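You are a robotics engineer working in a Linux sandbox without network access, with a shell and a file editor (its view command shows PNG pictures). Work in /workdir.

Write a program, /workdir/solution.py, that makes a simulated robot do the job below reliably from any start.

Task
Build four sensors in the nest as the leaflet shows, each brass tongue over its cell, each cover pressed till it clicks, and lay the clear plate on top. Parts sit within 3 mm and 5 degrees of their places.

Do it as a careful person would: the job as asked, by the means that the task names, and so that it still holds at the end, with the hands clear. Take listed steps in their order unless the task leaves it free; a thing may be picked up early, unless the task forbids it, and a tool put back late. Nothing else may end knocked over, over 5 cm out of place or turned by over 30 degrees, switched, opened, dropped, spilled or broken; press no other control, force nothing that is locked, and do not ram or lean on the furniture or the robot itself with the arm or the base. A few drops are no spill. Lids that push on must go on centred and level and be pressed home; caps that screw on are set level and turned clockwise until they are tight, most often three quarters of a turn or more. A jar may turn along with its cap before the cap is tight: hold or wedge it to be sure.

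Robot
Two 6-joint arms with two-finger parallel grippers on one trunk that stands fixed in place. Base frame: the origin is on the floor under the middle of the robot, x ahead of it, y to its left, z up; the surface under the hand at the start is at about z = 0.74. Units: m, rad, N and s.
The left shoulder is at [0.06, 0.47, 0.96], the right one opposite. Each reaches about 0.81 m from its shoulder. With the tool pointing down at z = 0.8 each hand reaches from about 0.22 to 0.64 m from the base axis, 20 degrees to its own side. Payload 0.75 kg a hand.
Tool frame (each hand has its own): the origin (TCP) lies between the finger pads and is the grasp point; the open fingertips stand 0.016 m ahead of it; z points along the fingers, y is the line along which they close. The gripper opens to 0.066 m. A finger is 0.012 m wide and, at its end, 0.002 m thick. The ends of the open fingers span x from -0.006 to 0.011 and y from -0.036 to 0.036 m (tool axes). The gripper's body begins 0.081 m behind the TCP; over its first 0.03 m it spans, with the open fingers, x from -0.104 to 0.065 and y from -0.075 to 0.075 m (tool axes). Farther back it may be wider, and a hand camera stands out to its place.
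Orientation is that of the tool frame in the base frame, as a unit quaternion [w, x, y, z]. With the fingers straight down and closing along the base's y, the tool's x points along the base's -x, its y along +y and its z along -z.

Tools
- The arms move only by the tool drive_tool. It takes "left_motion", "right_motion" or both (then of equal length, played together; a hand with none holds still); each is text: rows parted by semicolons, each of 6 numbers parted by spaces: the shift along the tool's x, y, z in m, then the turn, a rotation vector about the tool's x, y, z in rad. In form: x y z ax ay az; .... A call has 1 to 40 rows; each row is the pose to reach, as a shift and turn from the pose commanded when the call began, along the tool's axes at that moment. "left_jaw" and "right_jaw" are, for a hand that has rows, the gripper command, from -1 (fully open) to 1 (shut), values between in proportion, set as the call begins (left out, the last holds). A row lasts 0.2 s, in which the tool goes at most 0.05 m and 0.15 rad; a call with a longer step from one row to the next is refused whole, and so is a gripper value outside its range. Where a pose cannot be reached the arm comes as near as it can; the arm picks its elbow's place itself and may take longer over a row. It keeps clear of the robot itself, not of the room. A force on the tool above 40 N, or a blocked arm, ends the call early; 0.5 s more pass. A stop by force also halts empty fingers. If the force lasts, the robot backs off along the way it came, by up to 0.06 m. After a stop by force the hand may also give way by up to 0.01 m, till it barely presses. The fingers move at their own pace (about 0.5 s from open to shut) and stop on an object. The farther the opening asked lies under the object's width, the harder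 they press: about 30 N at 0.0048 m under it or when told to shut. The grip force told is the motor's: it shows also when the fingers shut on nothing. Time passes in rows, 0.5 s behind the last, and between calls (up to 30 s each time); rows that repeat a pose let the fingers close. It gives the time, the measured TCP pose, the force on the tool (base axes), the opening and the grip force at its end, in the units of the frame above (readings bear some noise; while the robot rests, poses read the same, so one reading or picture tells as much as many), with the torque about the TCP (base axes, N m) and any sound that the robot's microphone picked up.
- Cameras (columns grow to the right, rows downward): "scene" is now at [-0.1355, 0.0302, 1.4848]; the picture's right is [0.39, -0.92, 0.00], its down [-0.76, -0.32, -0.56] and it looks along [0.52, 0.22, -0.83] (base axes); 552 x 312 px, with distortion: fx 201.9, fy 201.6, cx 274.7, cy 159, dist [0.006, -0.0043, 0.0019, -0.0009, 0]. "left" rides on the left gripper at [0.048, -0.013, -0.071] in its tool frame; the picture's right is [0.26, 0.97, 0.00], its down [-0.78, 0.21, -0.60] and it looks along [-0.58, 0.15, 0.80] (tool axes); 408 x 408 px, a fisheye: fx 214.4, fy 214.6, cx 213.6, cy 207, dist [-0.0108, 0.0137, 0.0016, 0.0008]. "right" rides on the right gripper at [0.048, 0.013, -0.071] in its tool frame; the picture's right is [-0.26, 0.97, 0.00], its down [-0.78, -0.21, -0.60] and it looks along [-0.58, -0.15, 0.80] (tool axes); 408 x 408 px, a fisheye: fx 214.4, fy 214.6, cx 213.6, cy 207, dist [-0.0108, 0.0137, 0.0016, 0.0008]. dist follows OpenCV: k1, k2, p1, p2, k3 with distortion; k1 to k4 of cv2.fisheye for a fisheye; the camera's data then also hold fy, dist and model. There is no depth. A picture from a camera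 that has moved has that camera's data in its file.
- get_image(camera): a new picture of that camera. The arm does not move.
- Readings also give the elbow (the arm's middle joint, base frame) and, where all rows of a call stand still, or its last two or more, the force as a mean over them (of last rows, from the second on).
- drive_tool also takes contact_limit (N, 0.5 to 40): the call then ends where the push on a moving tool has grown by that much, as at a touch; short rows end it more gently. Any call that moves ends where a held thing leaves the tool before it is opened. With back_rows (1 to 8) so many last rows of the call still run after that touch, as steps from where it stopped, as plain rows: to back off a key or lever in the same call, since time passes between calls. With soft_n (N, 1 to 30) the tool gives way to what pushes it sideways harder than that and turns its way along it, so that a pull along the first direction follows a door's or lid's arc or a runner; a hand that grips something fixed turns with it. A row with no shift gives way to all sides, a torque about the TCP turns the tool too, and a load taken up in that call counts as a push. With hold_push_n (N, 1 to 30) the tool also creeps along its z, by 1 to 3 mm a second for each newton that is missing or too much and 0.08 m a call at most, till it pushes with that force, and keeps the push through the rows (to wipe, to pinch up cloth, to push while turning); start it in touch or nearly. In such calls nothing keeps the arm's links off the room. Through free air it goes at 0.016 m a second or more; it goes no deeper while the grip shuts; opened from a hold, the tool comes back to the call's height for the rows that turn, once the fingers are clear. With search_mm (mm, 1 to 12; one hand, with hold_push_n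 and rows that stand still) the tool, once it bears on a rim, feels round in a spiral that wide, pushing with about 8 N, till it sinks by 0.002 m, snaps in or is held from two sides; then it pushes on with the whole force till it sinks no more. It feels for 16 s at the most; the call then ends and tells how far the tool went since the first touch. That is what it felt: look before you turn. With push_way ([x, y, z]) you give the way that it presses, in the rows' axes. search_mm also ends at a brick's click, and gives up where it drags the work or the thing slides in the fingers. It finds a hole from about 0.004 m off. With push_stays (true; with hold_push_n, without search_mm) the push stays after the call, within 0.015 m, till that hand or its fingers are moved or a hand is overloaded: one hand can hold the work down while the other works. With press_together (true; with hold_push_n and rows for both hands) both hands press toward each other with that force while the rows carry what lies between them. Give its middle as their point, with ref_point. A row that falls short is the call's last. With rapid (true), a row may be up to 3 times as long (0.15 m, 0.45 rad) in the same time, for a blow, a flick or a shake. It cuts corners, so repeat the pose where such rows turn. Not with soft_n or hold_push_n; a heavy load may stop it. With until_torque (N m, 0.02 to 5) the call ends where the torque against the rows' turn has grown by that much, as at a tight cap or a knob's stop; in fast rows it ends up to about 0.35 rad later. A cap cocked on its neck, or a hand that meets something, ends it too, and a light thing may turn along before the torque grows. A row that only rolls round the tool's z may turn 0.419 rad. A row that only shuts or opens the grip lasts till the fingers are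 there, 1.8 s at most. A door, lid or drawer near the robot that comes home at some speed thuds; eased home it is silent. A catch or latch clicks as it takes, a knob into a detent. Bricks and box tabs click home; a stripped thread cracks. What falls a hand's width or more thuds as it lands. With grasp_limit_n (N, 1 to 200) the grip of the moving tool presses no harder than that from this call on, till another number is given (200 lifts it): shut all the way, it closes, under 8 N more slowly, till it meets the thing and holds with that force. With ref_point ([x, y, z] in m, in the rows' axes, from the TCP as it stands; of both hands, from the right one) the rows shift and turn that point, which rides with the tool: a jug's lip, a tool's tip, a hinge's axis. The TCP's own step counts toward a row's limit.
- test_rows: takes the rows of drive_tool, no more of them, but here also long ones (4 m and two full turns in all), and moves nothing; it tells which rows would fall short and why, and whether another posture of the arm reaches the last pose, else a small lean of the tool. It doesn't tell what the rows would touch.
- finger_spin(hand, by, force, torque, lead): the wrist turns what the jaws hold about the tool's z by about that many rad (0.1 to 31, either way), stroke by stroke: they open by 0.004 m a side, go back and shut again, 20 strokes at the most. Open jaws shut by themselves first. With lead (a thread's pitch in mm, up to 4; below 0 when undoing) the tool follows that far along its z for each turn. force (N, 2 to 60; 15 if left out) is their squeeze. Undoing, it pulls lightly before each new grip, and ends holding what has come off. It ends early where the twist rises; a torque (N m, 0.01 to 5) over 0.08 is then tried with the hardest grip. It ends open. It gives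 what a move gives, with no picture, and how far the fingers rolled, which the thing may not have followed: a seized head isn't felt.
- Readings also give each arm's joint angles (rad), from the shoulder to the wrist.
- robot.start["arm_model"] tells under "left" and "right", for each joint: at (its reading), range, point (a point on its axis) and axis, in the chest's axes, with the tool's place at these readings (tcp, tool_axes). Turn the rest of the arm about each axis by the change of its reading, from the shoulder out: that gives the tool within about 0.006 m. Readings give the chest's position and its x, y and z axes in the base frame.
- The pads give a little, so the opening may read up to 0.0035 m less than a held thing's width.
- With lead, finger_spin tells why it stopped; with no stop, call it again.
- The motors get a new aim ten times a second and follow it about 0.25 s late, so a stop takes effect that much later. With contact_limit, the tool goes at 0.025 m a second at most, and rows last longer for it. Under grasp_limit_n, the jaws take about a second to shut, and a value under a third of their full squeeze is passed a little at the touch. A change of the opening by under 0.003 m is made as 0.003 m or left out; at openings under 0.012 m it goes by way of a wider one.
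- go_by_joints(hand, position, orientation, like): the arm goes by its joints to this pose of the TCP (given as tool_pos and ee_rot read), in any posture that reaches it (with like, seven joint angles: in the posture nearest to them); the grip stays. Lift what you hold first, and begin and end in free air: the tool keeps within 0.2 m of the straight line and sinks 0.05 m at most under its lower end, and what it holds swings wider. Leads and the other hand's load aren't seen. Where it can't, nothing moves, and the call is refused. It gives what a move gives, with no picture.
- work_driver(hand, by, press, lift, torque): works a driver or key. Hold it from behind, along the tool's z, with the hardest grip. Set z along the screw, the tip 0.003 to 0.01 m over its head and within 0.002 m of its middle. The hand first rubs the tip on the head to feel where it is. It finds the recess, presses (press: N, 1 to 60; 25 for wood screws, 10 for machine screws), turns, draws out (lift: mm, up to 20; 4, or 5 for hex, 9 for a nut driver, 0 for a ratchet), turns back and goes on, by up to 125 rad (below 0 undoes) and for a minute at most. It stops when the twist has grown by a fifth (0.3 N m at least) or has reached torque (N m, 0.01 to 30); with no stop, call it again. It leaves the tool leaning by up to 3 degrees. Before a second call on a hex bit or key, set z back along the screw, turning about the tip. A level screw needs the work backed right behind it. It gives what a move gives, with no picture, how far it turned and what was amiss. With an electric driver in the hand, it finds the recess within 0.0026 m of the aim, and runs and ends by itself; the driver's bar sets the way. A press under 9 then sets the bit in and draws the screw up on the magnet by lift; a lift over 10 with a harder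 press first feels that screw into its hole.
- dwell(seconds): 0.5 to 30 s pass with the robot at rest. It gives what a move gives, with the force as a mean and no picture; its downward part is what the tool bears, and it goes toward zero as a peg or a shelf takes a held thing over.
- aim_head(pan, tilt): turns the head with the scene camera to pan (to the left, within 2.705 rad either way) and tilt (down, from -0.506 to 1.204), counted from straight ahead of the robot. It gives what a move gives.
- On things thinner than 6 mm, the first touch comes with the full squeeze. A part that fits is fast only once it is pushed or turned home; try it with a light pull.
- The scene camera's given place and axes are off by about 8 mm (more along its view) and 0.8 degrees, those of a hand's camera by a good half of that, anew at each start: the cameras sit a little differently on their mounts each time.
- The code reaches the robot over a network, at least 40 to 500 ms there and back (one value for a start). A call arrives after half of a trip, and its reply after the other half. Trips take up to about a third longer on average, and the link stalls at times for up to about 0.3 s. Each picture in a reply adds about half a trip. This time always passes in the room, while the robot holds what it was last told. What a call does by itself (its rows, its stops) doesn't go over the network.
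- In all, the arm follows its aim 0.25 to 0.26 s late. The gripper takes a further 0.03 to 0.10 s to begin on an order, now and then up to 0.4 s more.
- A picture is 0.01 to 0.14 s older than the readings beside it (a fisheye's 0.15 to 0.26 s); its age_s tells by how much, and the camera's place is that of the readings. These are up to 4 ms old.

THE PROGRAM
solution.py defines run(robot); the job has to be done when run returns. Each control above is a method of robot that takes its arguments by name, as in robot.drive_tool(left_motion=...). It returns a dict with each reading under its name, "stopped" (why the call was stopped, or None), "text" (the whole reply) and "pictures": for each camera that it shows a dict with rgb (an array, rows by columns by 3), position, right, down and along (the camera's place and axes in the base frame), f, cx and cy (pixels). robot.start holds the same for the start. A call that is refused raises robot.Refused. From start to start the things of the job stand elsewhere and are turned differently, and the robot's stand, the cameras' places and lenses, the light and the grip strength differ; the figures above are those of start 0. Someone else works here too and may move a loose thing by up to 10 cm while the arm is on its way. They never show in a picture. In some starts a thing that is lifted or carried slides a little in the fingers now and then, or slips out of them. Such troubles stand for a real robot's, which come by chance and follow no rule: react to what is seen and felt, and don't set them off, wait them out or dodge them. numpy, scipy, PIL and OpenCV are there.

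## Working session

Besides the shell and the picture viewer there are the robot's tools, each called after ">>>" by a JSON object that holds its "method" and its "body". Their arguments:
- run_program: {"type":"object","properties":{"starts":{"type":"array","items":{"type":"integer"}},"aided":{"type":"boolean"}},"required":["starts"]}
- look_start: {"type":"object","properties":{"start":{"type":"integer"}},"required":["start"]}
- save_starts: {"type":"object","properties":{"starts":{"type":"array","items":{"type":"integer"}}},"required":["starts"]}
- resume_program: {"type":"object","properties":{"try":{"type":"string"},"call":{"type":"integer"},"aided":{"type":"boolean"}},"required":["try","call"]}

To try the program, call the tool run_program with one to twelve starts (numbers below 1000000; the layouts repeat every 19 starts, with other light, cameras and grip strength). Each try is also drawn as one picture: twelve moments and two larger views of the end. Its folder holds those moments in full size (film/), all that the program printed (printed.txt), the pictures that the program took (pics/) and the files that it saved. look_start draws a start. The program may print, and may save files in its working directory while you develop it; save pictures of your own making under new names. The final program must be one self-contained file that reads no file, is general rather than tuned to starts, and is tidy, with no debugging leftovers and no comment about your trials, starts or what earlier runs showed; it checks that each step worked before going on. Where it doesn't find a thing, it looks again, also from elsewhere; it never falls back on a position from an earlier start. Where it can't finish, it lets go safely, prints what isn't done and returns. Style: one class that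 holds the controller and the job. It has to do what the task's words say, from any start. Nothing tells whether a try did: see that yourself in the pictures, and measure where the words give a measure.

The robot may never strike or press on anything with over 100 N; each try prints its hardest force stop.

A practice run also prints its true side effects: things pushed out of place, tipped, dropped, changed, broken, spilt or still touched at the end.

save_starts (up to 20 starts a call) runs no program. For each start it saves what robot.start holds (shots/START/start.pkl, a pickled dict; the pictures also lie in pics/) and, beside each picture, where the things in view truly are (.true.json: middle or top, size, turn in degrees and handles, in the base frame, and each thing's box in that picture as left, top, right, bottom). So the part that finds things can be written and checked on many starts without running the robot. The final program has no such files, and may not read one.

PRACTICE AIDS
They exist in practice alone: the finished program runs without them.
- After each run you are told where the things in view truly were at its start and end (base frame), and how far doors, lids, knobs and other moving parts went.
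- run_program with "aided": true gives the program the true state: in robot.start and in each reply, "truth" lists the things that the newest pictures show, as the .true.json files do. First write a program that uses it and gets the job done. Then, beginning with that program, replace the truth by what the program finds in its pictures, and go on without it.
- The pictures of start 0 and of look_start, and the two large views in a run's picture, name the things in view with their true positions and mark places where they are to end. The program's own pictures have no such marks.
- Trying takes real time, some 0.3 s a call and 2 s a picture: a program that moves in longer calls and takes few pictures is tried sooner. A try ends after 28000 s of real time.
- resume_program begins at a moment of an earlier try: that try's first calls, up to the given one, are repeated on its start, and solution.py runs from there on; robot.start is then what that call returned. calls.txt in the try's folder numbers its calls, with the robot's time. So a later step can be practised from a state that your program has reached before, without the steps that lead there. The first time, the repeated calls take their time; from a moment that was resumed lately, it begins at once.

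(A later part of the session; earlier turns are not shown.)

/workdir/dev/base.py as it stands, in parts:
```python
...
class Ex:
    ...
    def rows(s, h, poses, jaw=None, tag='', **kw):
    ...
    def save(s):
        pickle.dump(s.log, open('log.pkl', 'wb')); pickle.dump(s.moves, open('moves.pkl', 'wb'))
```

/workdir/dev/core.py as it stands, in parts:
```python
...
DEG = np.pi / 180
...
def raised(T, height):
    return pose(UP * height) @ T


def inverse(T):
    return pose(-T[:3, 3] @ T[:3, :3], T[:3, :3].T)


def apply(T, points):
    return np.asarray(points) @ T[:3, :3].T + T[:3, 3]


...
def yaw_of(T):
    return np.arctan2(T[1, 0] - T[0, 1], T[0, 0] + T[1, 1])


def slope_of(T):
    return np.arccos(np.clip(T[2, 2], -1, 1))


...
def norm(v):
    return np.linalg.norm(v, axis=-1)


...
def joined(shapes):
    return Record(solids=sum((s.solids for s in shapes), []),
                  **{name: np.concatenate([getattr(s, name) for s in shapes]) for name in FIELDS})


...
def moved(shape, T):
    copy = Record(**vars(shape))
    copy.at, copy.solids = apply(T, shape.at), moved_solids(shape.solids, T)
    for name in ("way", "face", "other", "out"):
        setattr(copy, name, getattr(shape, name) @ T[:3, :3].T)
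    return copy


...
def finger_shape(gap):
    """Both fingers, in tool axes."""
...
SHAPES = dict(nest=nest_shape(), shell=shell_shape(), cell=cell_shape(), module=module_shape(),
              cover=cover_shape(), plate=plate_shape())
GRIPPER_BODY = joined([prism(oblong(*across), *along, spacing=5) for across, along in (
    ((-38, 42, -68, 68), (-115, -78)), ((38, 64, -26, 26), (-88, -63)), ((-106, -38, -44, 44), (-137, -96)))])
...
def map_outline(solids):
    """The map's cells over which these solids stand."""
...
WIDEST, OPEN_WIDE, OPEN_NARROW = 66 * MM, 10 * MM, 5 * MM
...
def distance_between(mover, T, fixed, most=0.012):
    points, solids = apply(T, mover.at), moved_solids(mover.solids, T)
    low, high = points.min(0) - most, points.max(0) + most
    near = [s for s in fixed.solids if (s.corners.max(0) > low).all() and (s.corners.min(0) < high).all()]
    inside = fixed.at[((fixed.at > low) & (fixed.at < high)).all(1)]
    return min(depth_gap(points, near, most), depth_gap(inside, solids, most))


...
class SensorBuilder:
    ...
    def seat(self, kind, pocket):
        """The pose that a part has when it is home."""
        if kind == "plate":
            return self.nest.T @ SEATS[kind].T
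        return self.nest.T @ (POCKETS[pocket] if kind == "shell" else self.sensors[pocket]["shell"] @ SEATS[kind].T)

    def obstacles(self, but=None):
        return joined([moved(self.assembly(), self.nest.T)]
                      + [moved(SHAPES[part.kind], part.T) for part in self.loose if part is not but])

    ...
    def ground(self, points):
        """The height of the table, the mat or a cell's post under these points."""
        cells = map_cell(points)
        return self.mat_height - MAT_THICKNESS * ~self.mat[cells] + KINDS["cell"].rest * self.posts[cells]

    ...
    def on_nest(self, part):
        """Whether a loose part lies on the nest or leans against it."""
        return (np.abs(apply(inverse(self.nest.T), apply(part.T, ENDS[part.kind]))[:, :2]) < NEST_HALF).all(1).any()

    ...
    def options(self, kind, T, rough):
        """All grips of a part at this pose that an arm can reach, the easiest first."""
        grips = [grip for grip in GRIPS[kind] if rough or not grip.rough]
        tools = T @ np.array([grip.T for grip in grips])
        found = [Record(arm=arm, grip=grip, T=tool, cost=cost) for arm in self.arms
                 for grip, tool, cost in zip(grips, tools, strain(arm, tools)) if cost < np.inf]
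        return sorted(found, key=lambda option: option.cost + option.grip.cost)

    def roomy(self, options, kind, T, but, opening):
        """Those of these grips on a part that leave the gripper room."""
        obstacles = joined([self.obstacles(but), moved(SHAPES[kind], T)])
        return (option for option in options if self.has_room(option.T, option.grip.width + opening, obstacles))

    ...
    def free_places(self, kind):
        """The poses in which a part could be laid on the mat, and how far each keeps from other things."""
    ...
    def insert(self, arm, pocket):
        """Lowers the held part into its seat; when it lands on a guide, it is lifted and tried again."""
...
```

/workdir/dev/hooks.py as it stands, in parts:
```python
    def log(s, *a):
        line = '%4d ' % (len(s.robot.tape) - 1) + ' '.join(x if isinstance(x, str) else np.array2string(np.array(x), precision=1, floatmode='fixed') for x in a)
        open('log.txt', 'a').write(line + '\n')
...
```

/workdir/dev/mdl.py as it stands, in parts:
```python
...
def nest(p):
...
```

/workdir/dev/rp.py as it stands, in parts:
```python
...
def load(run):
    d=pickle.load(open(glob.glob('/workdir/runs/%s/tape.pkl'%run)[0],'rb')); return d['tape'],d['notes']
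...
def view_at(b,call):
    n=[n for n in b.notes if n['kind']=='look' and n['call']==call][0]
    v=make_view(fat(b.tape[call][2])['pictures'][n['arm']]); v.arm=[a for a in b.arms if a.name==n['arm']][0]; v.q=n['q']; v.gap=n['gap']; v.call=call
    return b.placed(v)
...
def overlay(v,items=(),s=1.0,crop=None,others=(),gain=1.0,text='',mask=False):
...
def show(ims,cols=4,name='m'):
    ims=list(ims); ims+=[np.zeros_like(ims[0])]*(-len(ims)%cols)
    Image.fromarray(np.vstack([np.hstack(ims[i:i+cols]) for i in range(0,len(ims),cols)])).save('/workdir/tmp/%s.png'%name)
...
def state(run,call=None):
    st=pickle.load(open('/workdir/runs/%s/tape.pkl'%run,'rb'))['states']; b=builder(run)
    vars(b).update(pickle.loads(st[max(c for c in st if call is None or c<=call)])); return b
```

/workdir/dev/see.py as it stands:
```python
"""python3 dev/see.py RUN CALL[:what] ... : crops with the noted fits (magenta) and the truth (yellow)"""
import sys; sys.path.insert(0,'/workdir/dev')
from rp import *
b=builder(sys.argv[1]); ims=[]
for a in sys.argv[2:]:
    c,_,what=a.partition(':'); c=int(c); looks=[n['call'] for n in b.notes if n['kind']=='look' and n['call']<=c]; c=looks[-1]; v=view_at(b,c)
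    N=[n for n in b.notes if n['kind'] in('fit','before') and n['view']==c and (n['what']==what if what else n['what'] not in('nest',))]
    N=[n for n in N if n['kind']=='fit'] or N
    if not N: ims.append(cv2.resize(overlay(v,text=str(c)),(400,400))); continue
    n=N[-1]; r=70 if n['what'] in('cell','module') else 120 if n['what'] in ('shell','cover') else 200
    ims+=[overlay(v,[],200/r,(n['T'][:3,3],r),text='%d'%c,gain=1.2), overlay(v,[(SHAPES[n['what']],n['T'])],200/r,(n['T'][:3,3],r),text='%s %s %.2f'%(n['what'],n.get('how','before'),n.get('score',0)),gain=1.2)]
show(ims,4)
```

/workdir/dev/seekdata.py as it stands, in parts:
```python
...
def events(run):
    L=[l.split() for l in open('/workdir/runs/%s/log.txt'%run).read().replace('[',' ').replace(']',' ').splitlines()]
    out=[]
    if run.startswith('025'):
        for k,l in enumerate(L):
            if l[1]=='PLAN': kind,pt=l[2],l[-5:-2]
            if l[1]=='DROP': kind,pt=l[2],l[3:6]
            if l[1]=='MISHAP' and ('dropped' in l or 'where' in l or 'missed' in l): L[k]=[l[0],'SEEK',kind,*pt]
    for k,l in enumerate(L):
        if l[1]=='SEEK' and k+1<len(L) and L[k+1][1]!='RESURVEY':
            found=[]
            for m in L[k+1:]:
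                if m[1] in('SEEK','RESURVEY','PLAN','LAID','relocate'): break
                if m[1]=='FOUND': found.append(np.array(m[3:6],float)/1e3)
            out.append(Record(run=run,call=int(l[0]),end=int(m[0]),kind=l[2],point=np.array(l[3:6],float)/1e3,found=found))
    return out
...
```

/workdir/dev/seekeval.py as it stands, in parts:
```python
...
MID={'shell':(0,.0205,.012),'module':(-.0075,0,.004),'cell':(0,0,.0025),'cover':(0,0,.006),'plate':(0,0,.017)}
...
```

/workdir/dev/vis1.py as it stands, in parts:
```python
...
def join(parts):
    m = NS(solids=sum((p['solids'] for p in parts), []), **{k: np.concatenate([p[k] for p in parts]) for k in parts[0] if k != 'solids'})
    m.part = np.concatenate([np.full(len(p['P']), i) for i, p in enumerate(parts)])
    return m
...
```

```bash
cd /workdir; for s in 63 70 67 60; do echo == $s; n=$(grep -n RESURVEY runs/026_start$s/log.txt | head -1 | cut -d: -f1); k=14; [ $s = 60 ] && k=75; head -$((n+14)) runs/026_start$s/log.txt | tail -$((k+14)) | grep -vE "nest 0|shell [0-9] |home|TEXT|FOUND (cover|plate)" | cut -c1-150; done
```

```text
== 63
 448 held cell 0.54 59 [ 0.0 -0.6  1.0  2.1  6.0 -1.0] gap 23.0 tip [-0.0 -3.2 -0.6]
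 452 PLAN cell 1 left    lean -24 cost 1.0 [389.6 -91.8 752.1] slope 0
 458 relocate cell 0.83 [ 0.9 -0.6  0.1  0.0 -0.1  3.9]
 460 relocate cell 0.83 [ 0.1 -0.0  0.1  0.3 -0.3 11.3]
 470 MISHAP stopped in row 4 (left hand): the held thing left the tool gaps [ 0.0 66.1]
 471 ANCHOR left
 472 SEEK cell [465.1  95.4 916.8]
 480 FOUND cell [432.1 100.1 768.4] yaw -1 slope 2
 480 RESURVEY
 509 FOUND module [ 373.3 -216.0  749.8] yaw -114 slope 0
 509 FOUND module [ 354.1 -321.5  750.4] yaw -37 slope 0
 509 FOUND module [ 445.8 -285.7  751.7] yaw 31 slope 0
 518 FOUND cell [431.1  99.7 767.8] yaw -2 slope 0
 518 SEEK cell [ 487.4 -131.0  743.6]
 518 SEEK cell [432.1 100.1 768.4]
 518 RESURVEY
== 70
 522 FOUND module [593.2 -27.8 746.8] yaw -24 slope 0
 524 relocate module 0.55 [ 1.8  0.6 -1.4  3.8 -6.6 -0.7]
 531 SEEK module [602.1 -44.7 746.8]
 540 FOUND module [615.5 -44.1 745.0] yaw -12 slope 0
 542 relocate module 0.53 [ -1.9   1.8  -1.6  -0.9   4.4 -25.0]
 549 SEEK module [606.9 -24.4 745.0]
 558 FOUND module [615.0 -31.2 745.8] yaw -20 slope 0
 560 relocate module 0.67 [ 0.0 -0.9 -0.3  0.6  1.6  0.1]
 567 SEEK module [614.0 -22.6 745.8]
 576 FOUND module [616.3 -27.7 746.4] yaw -41 slope 0
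 576 RESURVEY
 606 FOUND module [619.9 -28.7 745.5] yaw -41 slope 0
 606 RESURVEY
 636 FOUND module [617.2 -28.5 746.5] yaw -41 slope 0
 636 RESURVEY
== 67
 812 held cover 0.60 153 [0.7 0.5 0.7 1.0 4.2 6.2] gap 32.9 tip [-15.3  -0.4   2.3]
 814 held cover 0.63 153 [-0.0  0.1  0.0 -2.2  7.4  2.8] gap 32.9 tip [-15.3  -0.4   2.1]
 818 held cover 0.51 153 [-0.2 -0.0 -0.5 -5.7 12.6 -1.4] gap 32.9 tip [-15.2  -0.4   2.4]
 818 DOWN? cover True xy [0.7 0.4] z [-0.1 -2.0 -0.8 -1.3] TRUE z -0.3..13.7 tilt 1 perch 0.0
 822 LAID cover 2 views 1 score 0.54 excess 0.33 [ 0.0  0.4 -1.8  9.8 -1.3 -8.2] TRUE z -0.3..12.7 tilt 0
 836 PRESS True
 836 RESURVEY
 867 RESURVEY
 897 RESURVEY
 927 RESURVEY
 957 RESURVEY
 987 RESURVEY
== 60
 547 DOWN? cell False xy [1.3 0.4] z [2.1 2.2 2.0 2.3] TRUE z 2.3..7.3 tilt 0 perch 1.5
 554 held cell 0.83 62 [-0.0  0.0 -0.1  3.8 -1.0  1.4] gap 23.0 tip [ 4.5 -0.4  1.5]
 554 DOWN? cell False xy [0.5 1.3] z [2.3 2.4 2.2 2.4] TRUE z 2.3..8.3 tilt 1 perch 1.5
 561 held cell 0.81 61 [-0.0 -0.0 -0.1  4.9 -0.8  2.0] gap 23.0 tip [ 4.5 -0.4  1.7]
 561 DOWN? cell True xy [0.3 0.3] z [2.5 2.4 2.3 2.6] TRUE z 2.3..8.3 tilt 1 perch 1.5
 565 LAID cell 2 views 1 score 0.81 excess 0.46 [  0.0  -0.2   0.7   4.5  -8.9 -17.7] TRUE z 0.3..5.3 tilt 0
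 568 LAID cell 2 views 2 score 0.76 excess 0.44 [ -0.0  -0.2   0.3  18.4 -39.4  -5.1] TRUE z 0.3..5.3 tilt 0
 568 PLAN module 1 right    lean -19 cost 0.3 [ 340.1 -362.2  748.5] slope 0
 571 relocate module 0.38 [-0.1 -0.8 -1.0  0.9  9.3 -9.9]
 573 relocate module 0.46 [ 0.2  0.0 -0.7  0.5  0.8  4.3]
 583 MISHAP the module does not sit well in the fingers gaps [ 0.0 19.7]
 586 held module 0.23 121 [ -0.2  -0.1   6.0  16.0 101.1  -6.6] gap 19.7 tip [-3.3  0.1 -2.5]
 590 PLAN module 1 right    lean -19 cost 0.3 [ 361.2 -148.4  748.4] slope 0
 594 relocate module 0.48 [-0.3  2.2  0.1  1.1  0.9  0.4]
 596 relocate module 0.48 [ 0.1  0.0 -0.3  2.9  3.0 -2.1]
 604 held module 0.38 134 [  0.2  -0.3  -0.1  32.6  18.6 -10.3] gap 21.9 tip [-4.6  0.4  3.4]
 606 held module 0.40 131 [  0.0   0.1   0.6   5.1 -14.8   4.1] gap 21.9 tip [-4.6  0.3  2.9]
 610 held module 0.38 132 [ 0.0 -0.1  0.0 -7.7  0.8  4.4] gap 21.9 tip [-4.6  0.4  2.9]
 610 DOWN? module True xy [0.7 0.1] z [1.1 1.6 1.4 1.2] TRUE z 1.3..11.3 tilt 2 perch 0.5
 614 LAID module 1 views 1 score 0.50 excess 0.44 [ -0.5  -0.1   0.2  -0.0 -49.2  -1.4] TRUE z 0.3..8.3 tilt 0
 617 LAID module 1 views 2 score 0.51 excess 0.42 [ -0.7  -0.1   0.5  -1.8 -26.8  -2.4] TRUE z 0.3..8.3 tilt 0
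 617 PLAN module 3 right    lean 10 cost 0.5 [ 543.8 -110.4  746.9] slope 0
 620 relocate module 0.45 [ 0.7  0.2 -0.2 -3.8  4.0 17.9]
 622 relocate module 0.40 [-0.4  0.1  1.0 -1.6  0.8  0.0]
 632 held module 0.52 131 [  1.0  -0.4   0.0  22.6 -12.0   2.8] gap 21.9 tip [0.6 0.5 3.0]
 634 held module 0.43 131 [  0.0  -0.1   0.3 -27.8 -26.6  -4.5] gap 21.9 tip [0.6 0.5 2.7]
 643 held module 0.47 131 [-0.6  0.0  0.5  3.8 17.5  1.0] gap 21.9 tip [1.1 0.5 2.2]
 643 DOWN? module True xy [0.3 0.2] z [1.7 1.3 1.5 1.5] TRUE z 1.3..11.3 tilt 3 perch 0.0
 647 LAID module 3 views 1 score 0.56 excess 0.31 [  0.3  -0.4   0.1 -22.4  -6.1 -18.3] TRUE z 0.3..8.3 tilt 0
 650 LAID module 3 views 2 score 0.57 excess 0.38 [  0.5  -0.6  -0.2 -28.8 -15.2 -19.3] TRUE z 0.3..8.3 tilt 0
 650 PLAN module 2 right relay rough  lean -14 cost 8.4 [ 467.2 -366.2  741.3] slope 41
 653 relocate module 0.37 [  -0.1   -1.9    5.1    3.0  524.8 -441.9]
 653 MISHAP the module needs another grip gaps [ 0.0 44.8]
 653 PLAN module 2 right    lean -34 cost 4.5 [ 467.9 -370.8  744.1] slope 41
 658 relocate module 0.44 [   0.6   -0.6    2.5 -215.5 -269.5  -19.1]
 658 MISHAP the module needs another grip gaps [ 0.0 32.9]
 658 PLAN module 2 right relay   lean -9 cost 6.9 [ 469.6 -372.3  745.4] slope 23
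 662 relocate module 0.44 [  1.7  -0.7  -3.3 -25.4 -97.1 -73.1]
 664 relocate module 0.47 [  1.0   1.4  -1.9 294.9 -77.9  21.7]
 668 HELDUP n=3 [-0.8 -6.7  9.0 -1.2 -0.8 -1.8]
 673 MISHAP the grip on a module missed gaps [ 0.0 65.9]
 673 RESURVEY
 713 SEEK module [ 471.4 -367.8  742.8]
 722 RESURVEY
 761 RESURVEY
```

```bash
cd /workdir; python3 - <<'E'
import sys; sys.path.insert(0,'/workdir/dev')
from rp import *
tape,notes=load('026_start60'); last=None
for c in range(len(tape)):
    for t in tape[c][2].get('truth') or []:
        if 'module' in t['name'] and t['centre'][1]<-.34 and t['centre'][0]>.42:
            k=(tuple(t['centre']),t['tilt'],t['yaw'])
            if k!=last and (c>645 or last is None): print(c,k,t['foot_top_z'])
            last=k
E
grep -E "FOUND module|MISHAP|SEEK" runs/026_start60/log.txt | cut -c1-130 | head -20; python3 dev/see.py 026_start60 653 658 662 664
```

```text
0 ((0.469, -0.368, 0.75), 39, 23.0) [0.734, 0.766]
670 ((0.473, -0.369, 0.75), 45, 5.0) [0.739, 0.761]
671 ((0.474, -0.376, 0.749), 134, 6.0) [0.738, 0.76]
672 ((0.474, -0.373, 0.749), 131, 7.0) [0.738, 0.761]
673 ((0.475, -0.378, 0.744), 180, 6.0) [0.74, 0.748]
  53 FOUND module [ 543.8 -110.4  746.9] yaw 5 slope 0
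  53 FOUND module [ 340.1 -362.2  748.5] yaw -8 slope 0
  53 FOUND module [288.2  98.9 744.6] yaw 144 slope 35
  53 SEEK module [ 467.5 -366.0  743.4]
  63 FOUND module [ 467.2 -366.2  741.3] yaw 28 slope 41
  75 MISHAP stopped in row 4 (left hand): the held thing left the tool gaps [ 0.0 65.9]
  77 SEEK shell [349.9 368.8 907.1]
 290 MISHAP the module does not go in gaps [20.5 65.9]
 302 MISHAP the module needs another grip gaps [32.9 65.9]
 378 MISHAP the module does not sit right gaps [65.9 65.9]
 583 MISHAP the module does not sit well in the fingers gaps [ 0.0 19.7]
 653 MISHAP the module needs another grip gaps [ 0.0 44.8]
 658 MISHAP the module needs another grip gaps [ 0.0 32.9]
 673 MISHAP the grip on a module missed gaps [ 0.0 65.9]
 713 SEEK module [ 471.4 -367.8  742.8]
 876 SEEK module [314.0  35.2 763.5]
```

View /workdir/tmp/m.png

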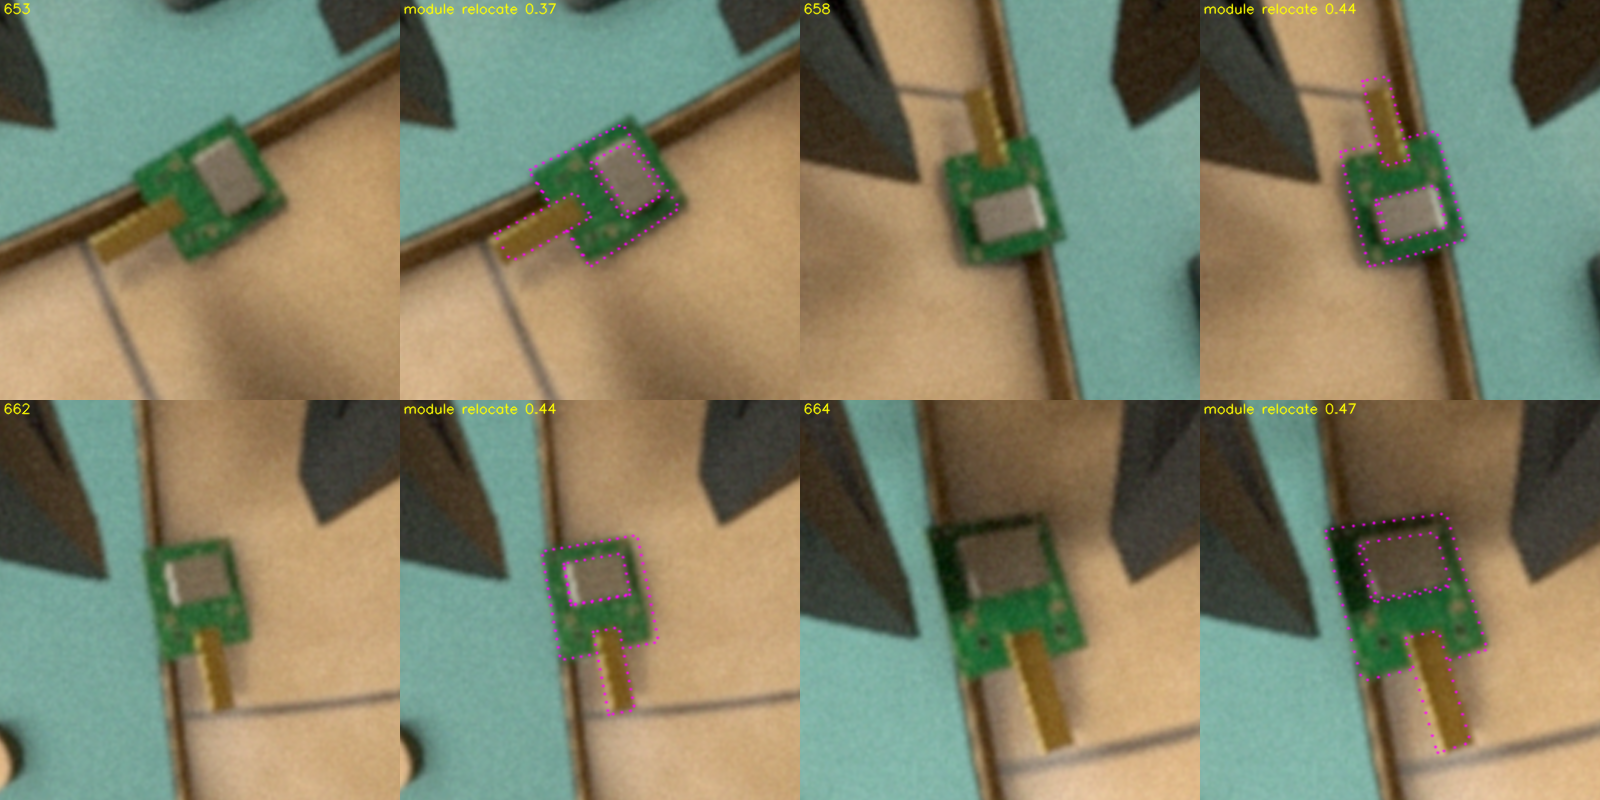

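```bash
cd /workdir; cat > dev/tilted.py <<'E'
"""all pick attempts on leaning parts"""
import sys,os; sys.path.insert(0,'/workdir/dev')
from seekeval import *
for run in sorted(os.path.basename(r) for p in sys.argv[1:] for r in glob.glob('/workdir/runs/%s*'%p)):
    tape,notes=load(run); L=[l.replace('[',' ').replace(']',' ').split() for l in open('/workdir/runs/%s/log.txt'%run)]
    for k,l in enumerate(L):
        if l[1]!='PLAN' or l[2] in('plate',): continue
        M=[]
        for m in L[k+1:]:
            M.append(m)
            if m[1] in('PLAN','MISHAP','held'): break
        R=[m for m in M if m[1]=='relocate']
        if not R: continue
        c=int(R[-1][0]); f=[n for n in notes if n['kind']=='fit' and n.get('how')=='relocate' and n['view']==c][0]; mid=apply(f['T'],MID[l[2]])
        t=min((t for t in tape[c][2].get('truth') or [] if l[2] in t['name']),key=lambda t:norm((t['centre']-mid)[:2]),default=None)
        if t is None or norm((t['centre']-mid)[:2])>.025 or not 12<t['tilt']<170 or (l[2] in('cell','shell') and run[:3] in('024','025')): continue
        mv=[n for n in notes if n['kind']=='look' and n['call']==c][0]; b=None
        print(run[2]+run[9:],c,l[2],'true %d/%d'%(t['tilt'],t['yaw']),'plan',l[-1],'fit %d/%d'%(slope_of(f['T'])/DEG,yaw_of(f['T'])/DEG),' '.join(x for x in l[4:-7] if x!='lean'),'|',' '.join('H' if m[1]=='HELDUP' else '' for m in M).strip(),' '.join(M[-1][1:7]) if M[-1][1]=='MISHAP' else 'ok')
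E
python3 dev/tilted.py 022 023 024 025 026
```

```text
216 494 module true 39/0 plan 34 fit 42/0 right relay rough -4 | H MISHAP the fingers were held up
216 504 module true 35/-22 plan 42 fit 33/-21 right relay rough -9 |  MISHAP the module needs another grip
216 510 module true 35/-22 plan 33 fit 33/-21 right 10 | H MISHAP the fingers were held up
216 521 module true 35/-22 plan 33 fit 33/-22 right -4 | H MISHAP the fingers were held up
216 533 module true 34/-22 plan 33 fit 31/-21 right 5 | H MISHAP the fingers were held up
218 137 shell true 23/6 plan 23 fit 23/5 left relay -4 |  ok
23 432 module true 31/147 plan 33 fit 29/150 left -29 |  ok
23 473 module true 37/6 plan 38 fit 40/4 right relay rough -4 |  ok
28 509 module true 35/19 plan 41 fit 32/23 right -14 |  MISHAP the module needs another grip
28 515 module true 35/19 plan 32 fit 33/22 right -14 |  ok
28 718 cover true 28/0 plan 27 fit 28/0 right -4 |  ok
322 441 module true 33/145 plan 34 fit 29/149 left -29 |  ok
322 475 module true 38/8 plan 34 fit 32/8 right relay -9 |  MISHAP the module needs another grip
322 481 module true 38/8 plan 32 fit 35/8 right relay -9 | H MISHAP the grip on a module
323 116 shell true 14/68 plan 15 fit 15/68 left -9 |  ok
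323 141 shell true 25/-92 plan 26 fit 25/-93 left 25 |  ok
325 163 shell true 20/-171 plan 21 fit 19/-169 left -24 |  ok
326 143 shell true 18/62 plan 17 fit 18/62 left relay -4 |  ok
328 159 shell true 23/11 plan 23 fit 22/12 left relay -4 |  ok
332 143 shell true 15/64 plan 15 fit 15/64 left relay -9 |  ok
335 497 module true 37/0 plan 42 fit 40/0 right relay rough 0 |  ok
439 594 module true 54/180 plan 53 fit 50/179 right relay -29 | H ok
439 761 cover true 27/180 plan 25 fit 26/-179 right relay -4 |  ok
545 651 module true 37/-91 plan 33 fit 37/-90 right relay rough -34 | H ok
546 720 module true 38/30 plan 37 fit 39/34 right -4 | H ok
546 847 cover true 26/0 plan 5 fit 0/0 right -14 |  MISHAP the grip on a cover
658 632 module true 50/180 plan 56 fit 53/179 right relay -44 |  ok
658 771 cover true 28/180 plan 25 fit 27/0 right relay -4 |  ok
660 260 module true 33/141 plan 35 fit 30/145 left -29 |  ok
660 302 module true 36/149 plan 0 fit 37/153 left -9 |  MISHAP the module needs another grip
660 308 module true 36/149 plan 37 fit 29/153 left -29 |  ok
660 653 module true 39/6 plan 41 fit 41/13 right relay rough -14 |  MISHAP the module needs another grip
660 658 module true 39/6 plan 41 fit 23/9 right -34 |  MISHAP the module needs another grip
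660 664 module true 39/6 plan 23 fit 37/4 right relay -9 | H MISHAP the grip on a module
661 111 shell true 14/69 plan 15 fit 15/68 left -9 |  ok
661 150 shell true 26/-92 plan 26 fit 25/-93 left 25 |  ok
663 159 shell true 20/-171 plan 21 fit 18/-169 left -29 |  ok
665 490 module true 34/25 plan 41 fit 31/29 right -14 |  MISHAP the module needs another grip
665 496 module true 34/25 plan 31 fit 31/28 right -14 |  ok
665 702 cover true 26/0 plan 25 fit 25/179 right narrow -19 |  ok
666 183 shell true 23/12 plan 23 fit 23/12 left relay -4 |  ok
670 147 shell true 15/64 plan 15 fit 15/64 left relay -9 |  ok
673 554 module true 37/0 plan 42 fit 39/0 right relay rough 0 |  MISHAP the module needs another grip
673 560 module true 37/0 plan 39 fit 40/0 right relay rough -4 |  ok
```

```bash
cd /workdir; cat dev/twhy.py; cat > tmp/t.py <<'E'
import sys; sys.path.insert(0,'/workdir/dev')
from rp import *
ims=[]
for run,c,kind in (('026_start63',480,'cell'),('026_start70',522,'module')):
    b=state(run,c); p=[p for p in b.loose if p.kind==kind][0]; print(p.T[:3,3],b.on_nest(p),apply(inverse(b.nest.T),p.T[:3,3]),slope_of(p.T)/DEG,[(q.kind,q.T[:2,3]) for q in b.loose if norm(q.T[:3,3]-p.T[:3,3])<.2])
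    O=b.options(kind,p.T,True); print(len(O),len(list(b.roomy(O,kind,p.T,p,OPEN_NARROW))))
    obs=joined([b.obstacles(p),moved(SHAPES[kind],p.T)]); rows=[]
    for o in O:
        g=o.grip.width+OPEN_NARROW
        pts=apply(o.T,finger_shape(round(g,3)).at); body=apply(o.T,GRIPPER_BODY.at)
        rows.append((distance_between(finger_shape(round(g,3)),o.T,obs)*1e3,distance_between(GRIPPER_BODY,o.T,obs)*1e3,(body[:,2]-b.ground(body)).min()*1e3,o.cost,o.arm.side))
    print(np.round(sorted(rows,key=lambda r:-min(r[0],r[1]-6))[:6],1))
    V=[view_at(b,n['call']) for n in b.notes if n['kind']=='look' and c-9<=n['call']<=c]
    ims+=[overlay(v,[(SHAPES[kind],p.T)],2.5 if kind=='cell' else 1,(p.T[:3,3],80 if kind=='cell' else 200)) for v in V][:4]
show(ims)
E
python3 tmp/t.py; python3 dev/twhy.py 026_start67:836
```

```text
"""python3 dev/twhy.py RUN:CALL : why grips are refused"""
import sys,collections; sys.path.insert(0,'/workdir/dev')
from rp import *
for a in sys.argv[1:]:
    run,c=a.split(':'); b=state(run,int(c)); kind=b.steps_left()[0][0]
    for part in b.loose:
        if part.kind!=kind: continue
        ob=b.obstacles(); C=collections.Counter(); over=[]
        for o in b.options(kind,part.T,True):
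            gap=o.grip.width+OPEN_NARROW; T=o.T
            points, body = apply(T, finger_shape(round(gap, 3)).at), apply(T, GRIPPER_BODY.at)
            floor = [b.mat_height - MAT_THICKNESS * ~b.mat[map_cell(p)] for p in (points, body)]
            x=(body[:, 0] - 0.4 * (body[:, 2] - b.mat_height)).max()-b.far_edge; over.append(x)
            why=('ffloor',)*bool((points[:, 2] - floor[0]).min() < -3 * MM)+('bfloor',)*bool((body[:, 2] - floor[1]).min() < 10 * MM)+('leaflet',)*bool(x>0)+('obst',)*(not keeps_clear(T,gap,ob))
            C[why]+=1
        print(a,kind,part.T[:3,3],'yaw %d'%(yaw_of(part.T)/DEG),'far edge %.3f'%b.far_edge,dict(C),'min over %.3f'%min(over,default=9))
[0.4321 0.1001 0.7684] True [0.0273 0.0645 0.0018] 2.568364329714438 [('cell', array([0.4321, 0.1001]))]
183 0
[[ -1.4  12.   83.8   0.   -1. ]
 [ -1.4  12.  100.7   0.7  -1. ]
 [ -1.5  12.   77.3   0.   -1. ]
 [ -1.5  12.   95.8   0.6  -1. ]
 [ -1.6  12.   84.1   1.   -1. ]
 [ -1.6  12.   70.3   0.3  -1. ]]
[ 0.5932 -0.0278  0.7468] False [ 0.0957 -0.1387 -0.0144] 0.46780058461806373 [('plate', array([0.5664, 0.1482])), ('module', array([ 0.5932, -0.0278]))]
5 0
[[  2.1   6.   32.9   0.6   1. ]
 [  1.3  -1.3  19.8   0.8   1. ]
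 [  2.1  -3.6  25.1   0.3   1. ]
 [  1.3  -8.7  16.8   2.    1. ]
 [ -2.7 -10.1   6.5   2.5   1. ]]
026_start67:836 plate [0.6303 0.152  0.7545] yaw 89 far edge 0.699 {(): 79, ('bfloor',): 4, ('obst',): 2} min over -0.167
```

View /workdir/tmp/m.png

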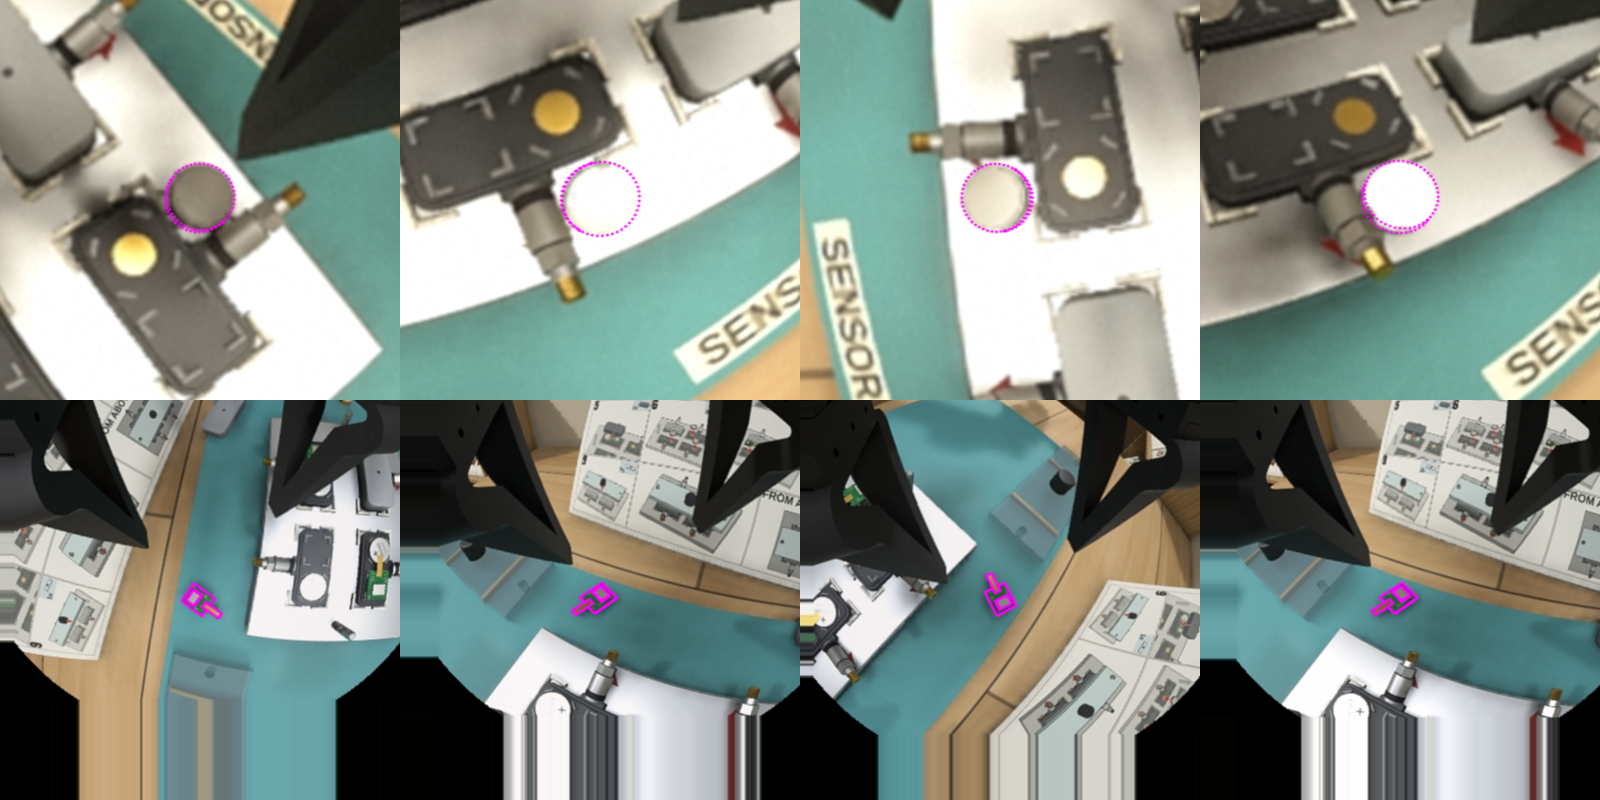

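```bash
cd /workdir; grep "PLAN plate" runs/02[2-6]*/log.txt | cut -c6-130 | awk '/relay/ || $0~/cost [3-9]/'; cat > tmp/t.py <<'E'
import sys; sys.path.insert(0,'/workdir/dev')
from rp import *
b=state('026_start67',836); p=[p for p in b.loose if p.kind=='plate'][0]; kind='plate'
T=raised(b.seat(kind,0),.003); O=b.options(kind,T,False); E=list(b.roomy(O,kind,T,None,OPEN_NARROW))
print('endings',[(a.name,sum(o.arm is a for o in O),sum(o.arm is a for o in E)) for a in b.arms], b.nest.T[:3,3])
S=list(b.roomy(b.options(kind,p.T,True),kind,p.T,p,OPEN_WIDE)); print('starts',[(a.name,sum(o.arm is a for o in S)) for a in b.arms])
P,m=b.free_places(kind); print(len(P)); print(np.array([[*q[:2,3],yaw_of(q)/DEG] for q in P[::max(1,len(P)//14)]]))
room=b.taken|~b.mat|map_outline(b.obstacles().solids)
im=np.dstack([room*255,b.taken*200,map_outline(b.obstacles().solids)*255]).astype(np.uint8)[::-1,::-1]
Image.fromarray(cv2.resize(im,None,fx=2,fy=2,interpolation=0)).save('tmp/m.png')
E
python3 tmp/t.py
```

```text
022_start10/log.txt: 724 PLAN plate 0 left    lean -49 cost 5.1 [629.3 152.4 756.3] slope 0
025_start51/log.txt: 815 PLAN plate 0 left    lean -49 cost 3.2 [561.6 148.7 754.1] slope 0
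endings [('left', 3, 2), ('right', 287, 280)] [ 0.5175 -0.1179  0.7626]
starts [('left', 79), ('right', 0)]
215
[[   0.43    0.13   80.  ]
 [   0.44    0.14  100.  ]
 [   0.45    0.15 -100.  ]
 [   0.46    0.15  100.  ]
 [   0.47    0.14 -120.  ]
 [   0.48    0.13   60.  ]
 [   0.48    0.15  -80.  ]
 [   0.49    0.15   80.  ]
 [   0.5     0.15   80.  ]
 [   0.52   -0.35    0.  ]
 [   0.54   -0.41    0.  ]
 [   0.57   -0.39 -100.  ]
 [   0.58   -0.38 -100.  ]
 [   0.59   -0.37  100.  ]
 [   0.61   -0.39 -100.  ]]
```

View /workdir/tmp/m.png

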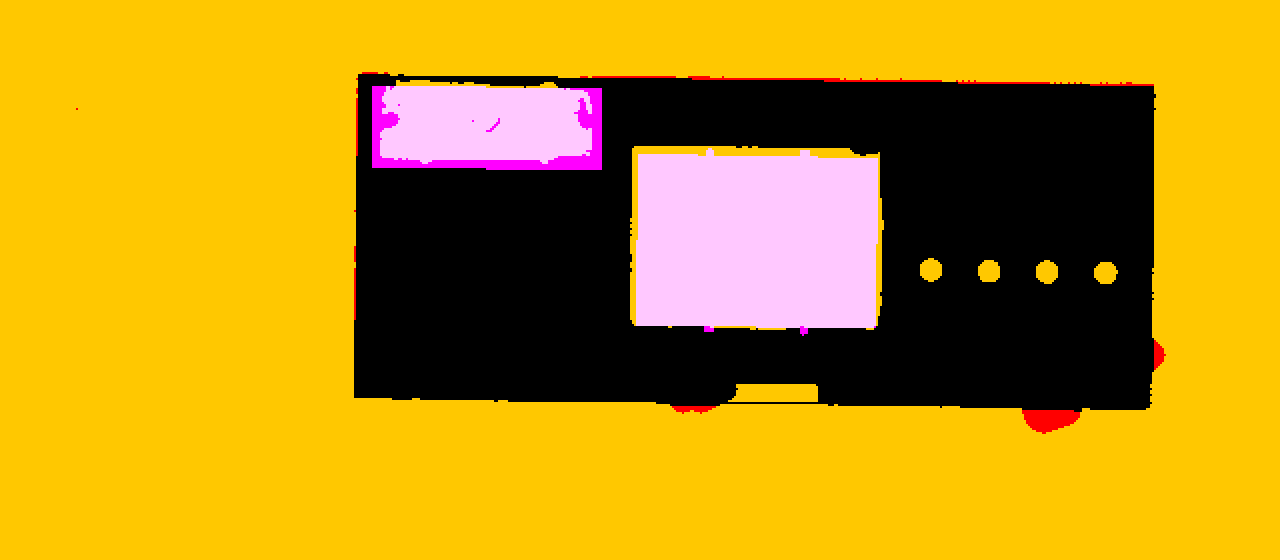

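```bash
cd /workdir; ls; wc -l src/*.py
```

```text
dev
pics
runs
shots
solution.py
src
start0
tmp
   146 src/a_geom.py
   170 src/b_shape.py
   203 src/c_vis.py
   187 src/d_find.py
   212 src/e_plan.py
   314 src/f_ctl.py
   668 src/g_job.py
  1900 total
```

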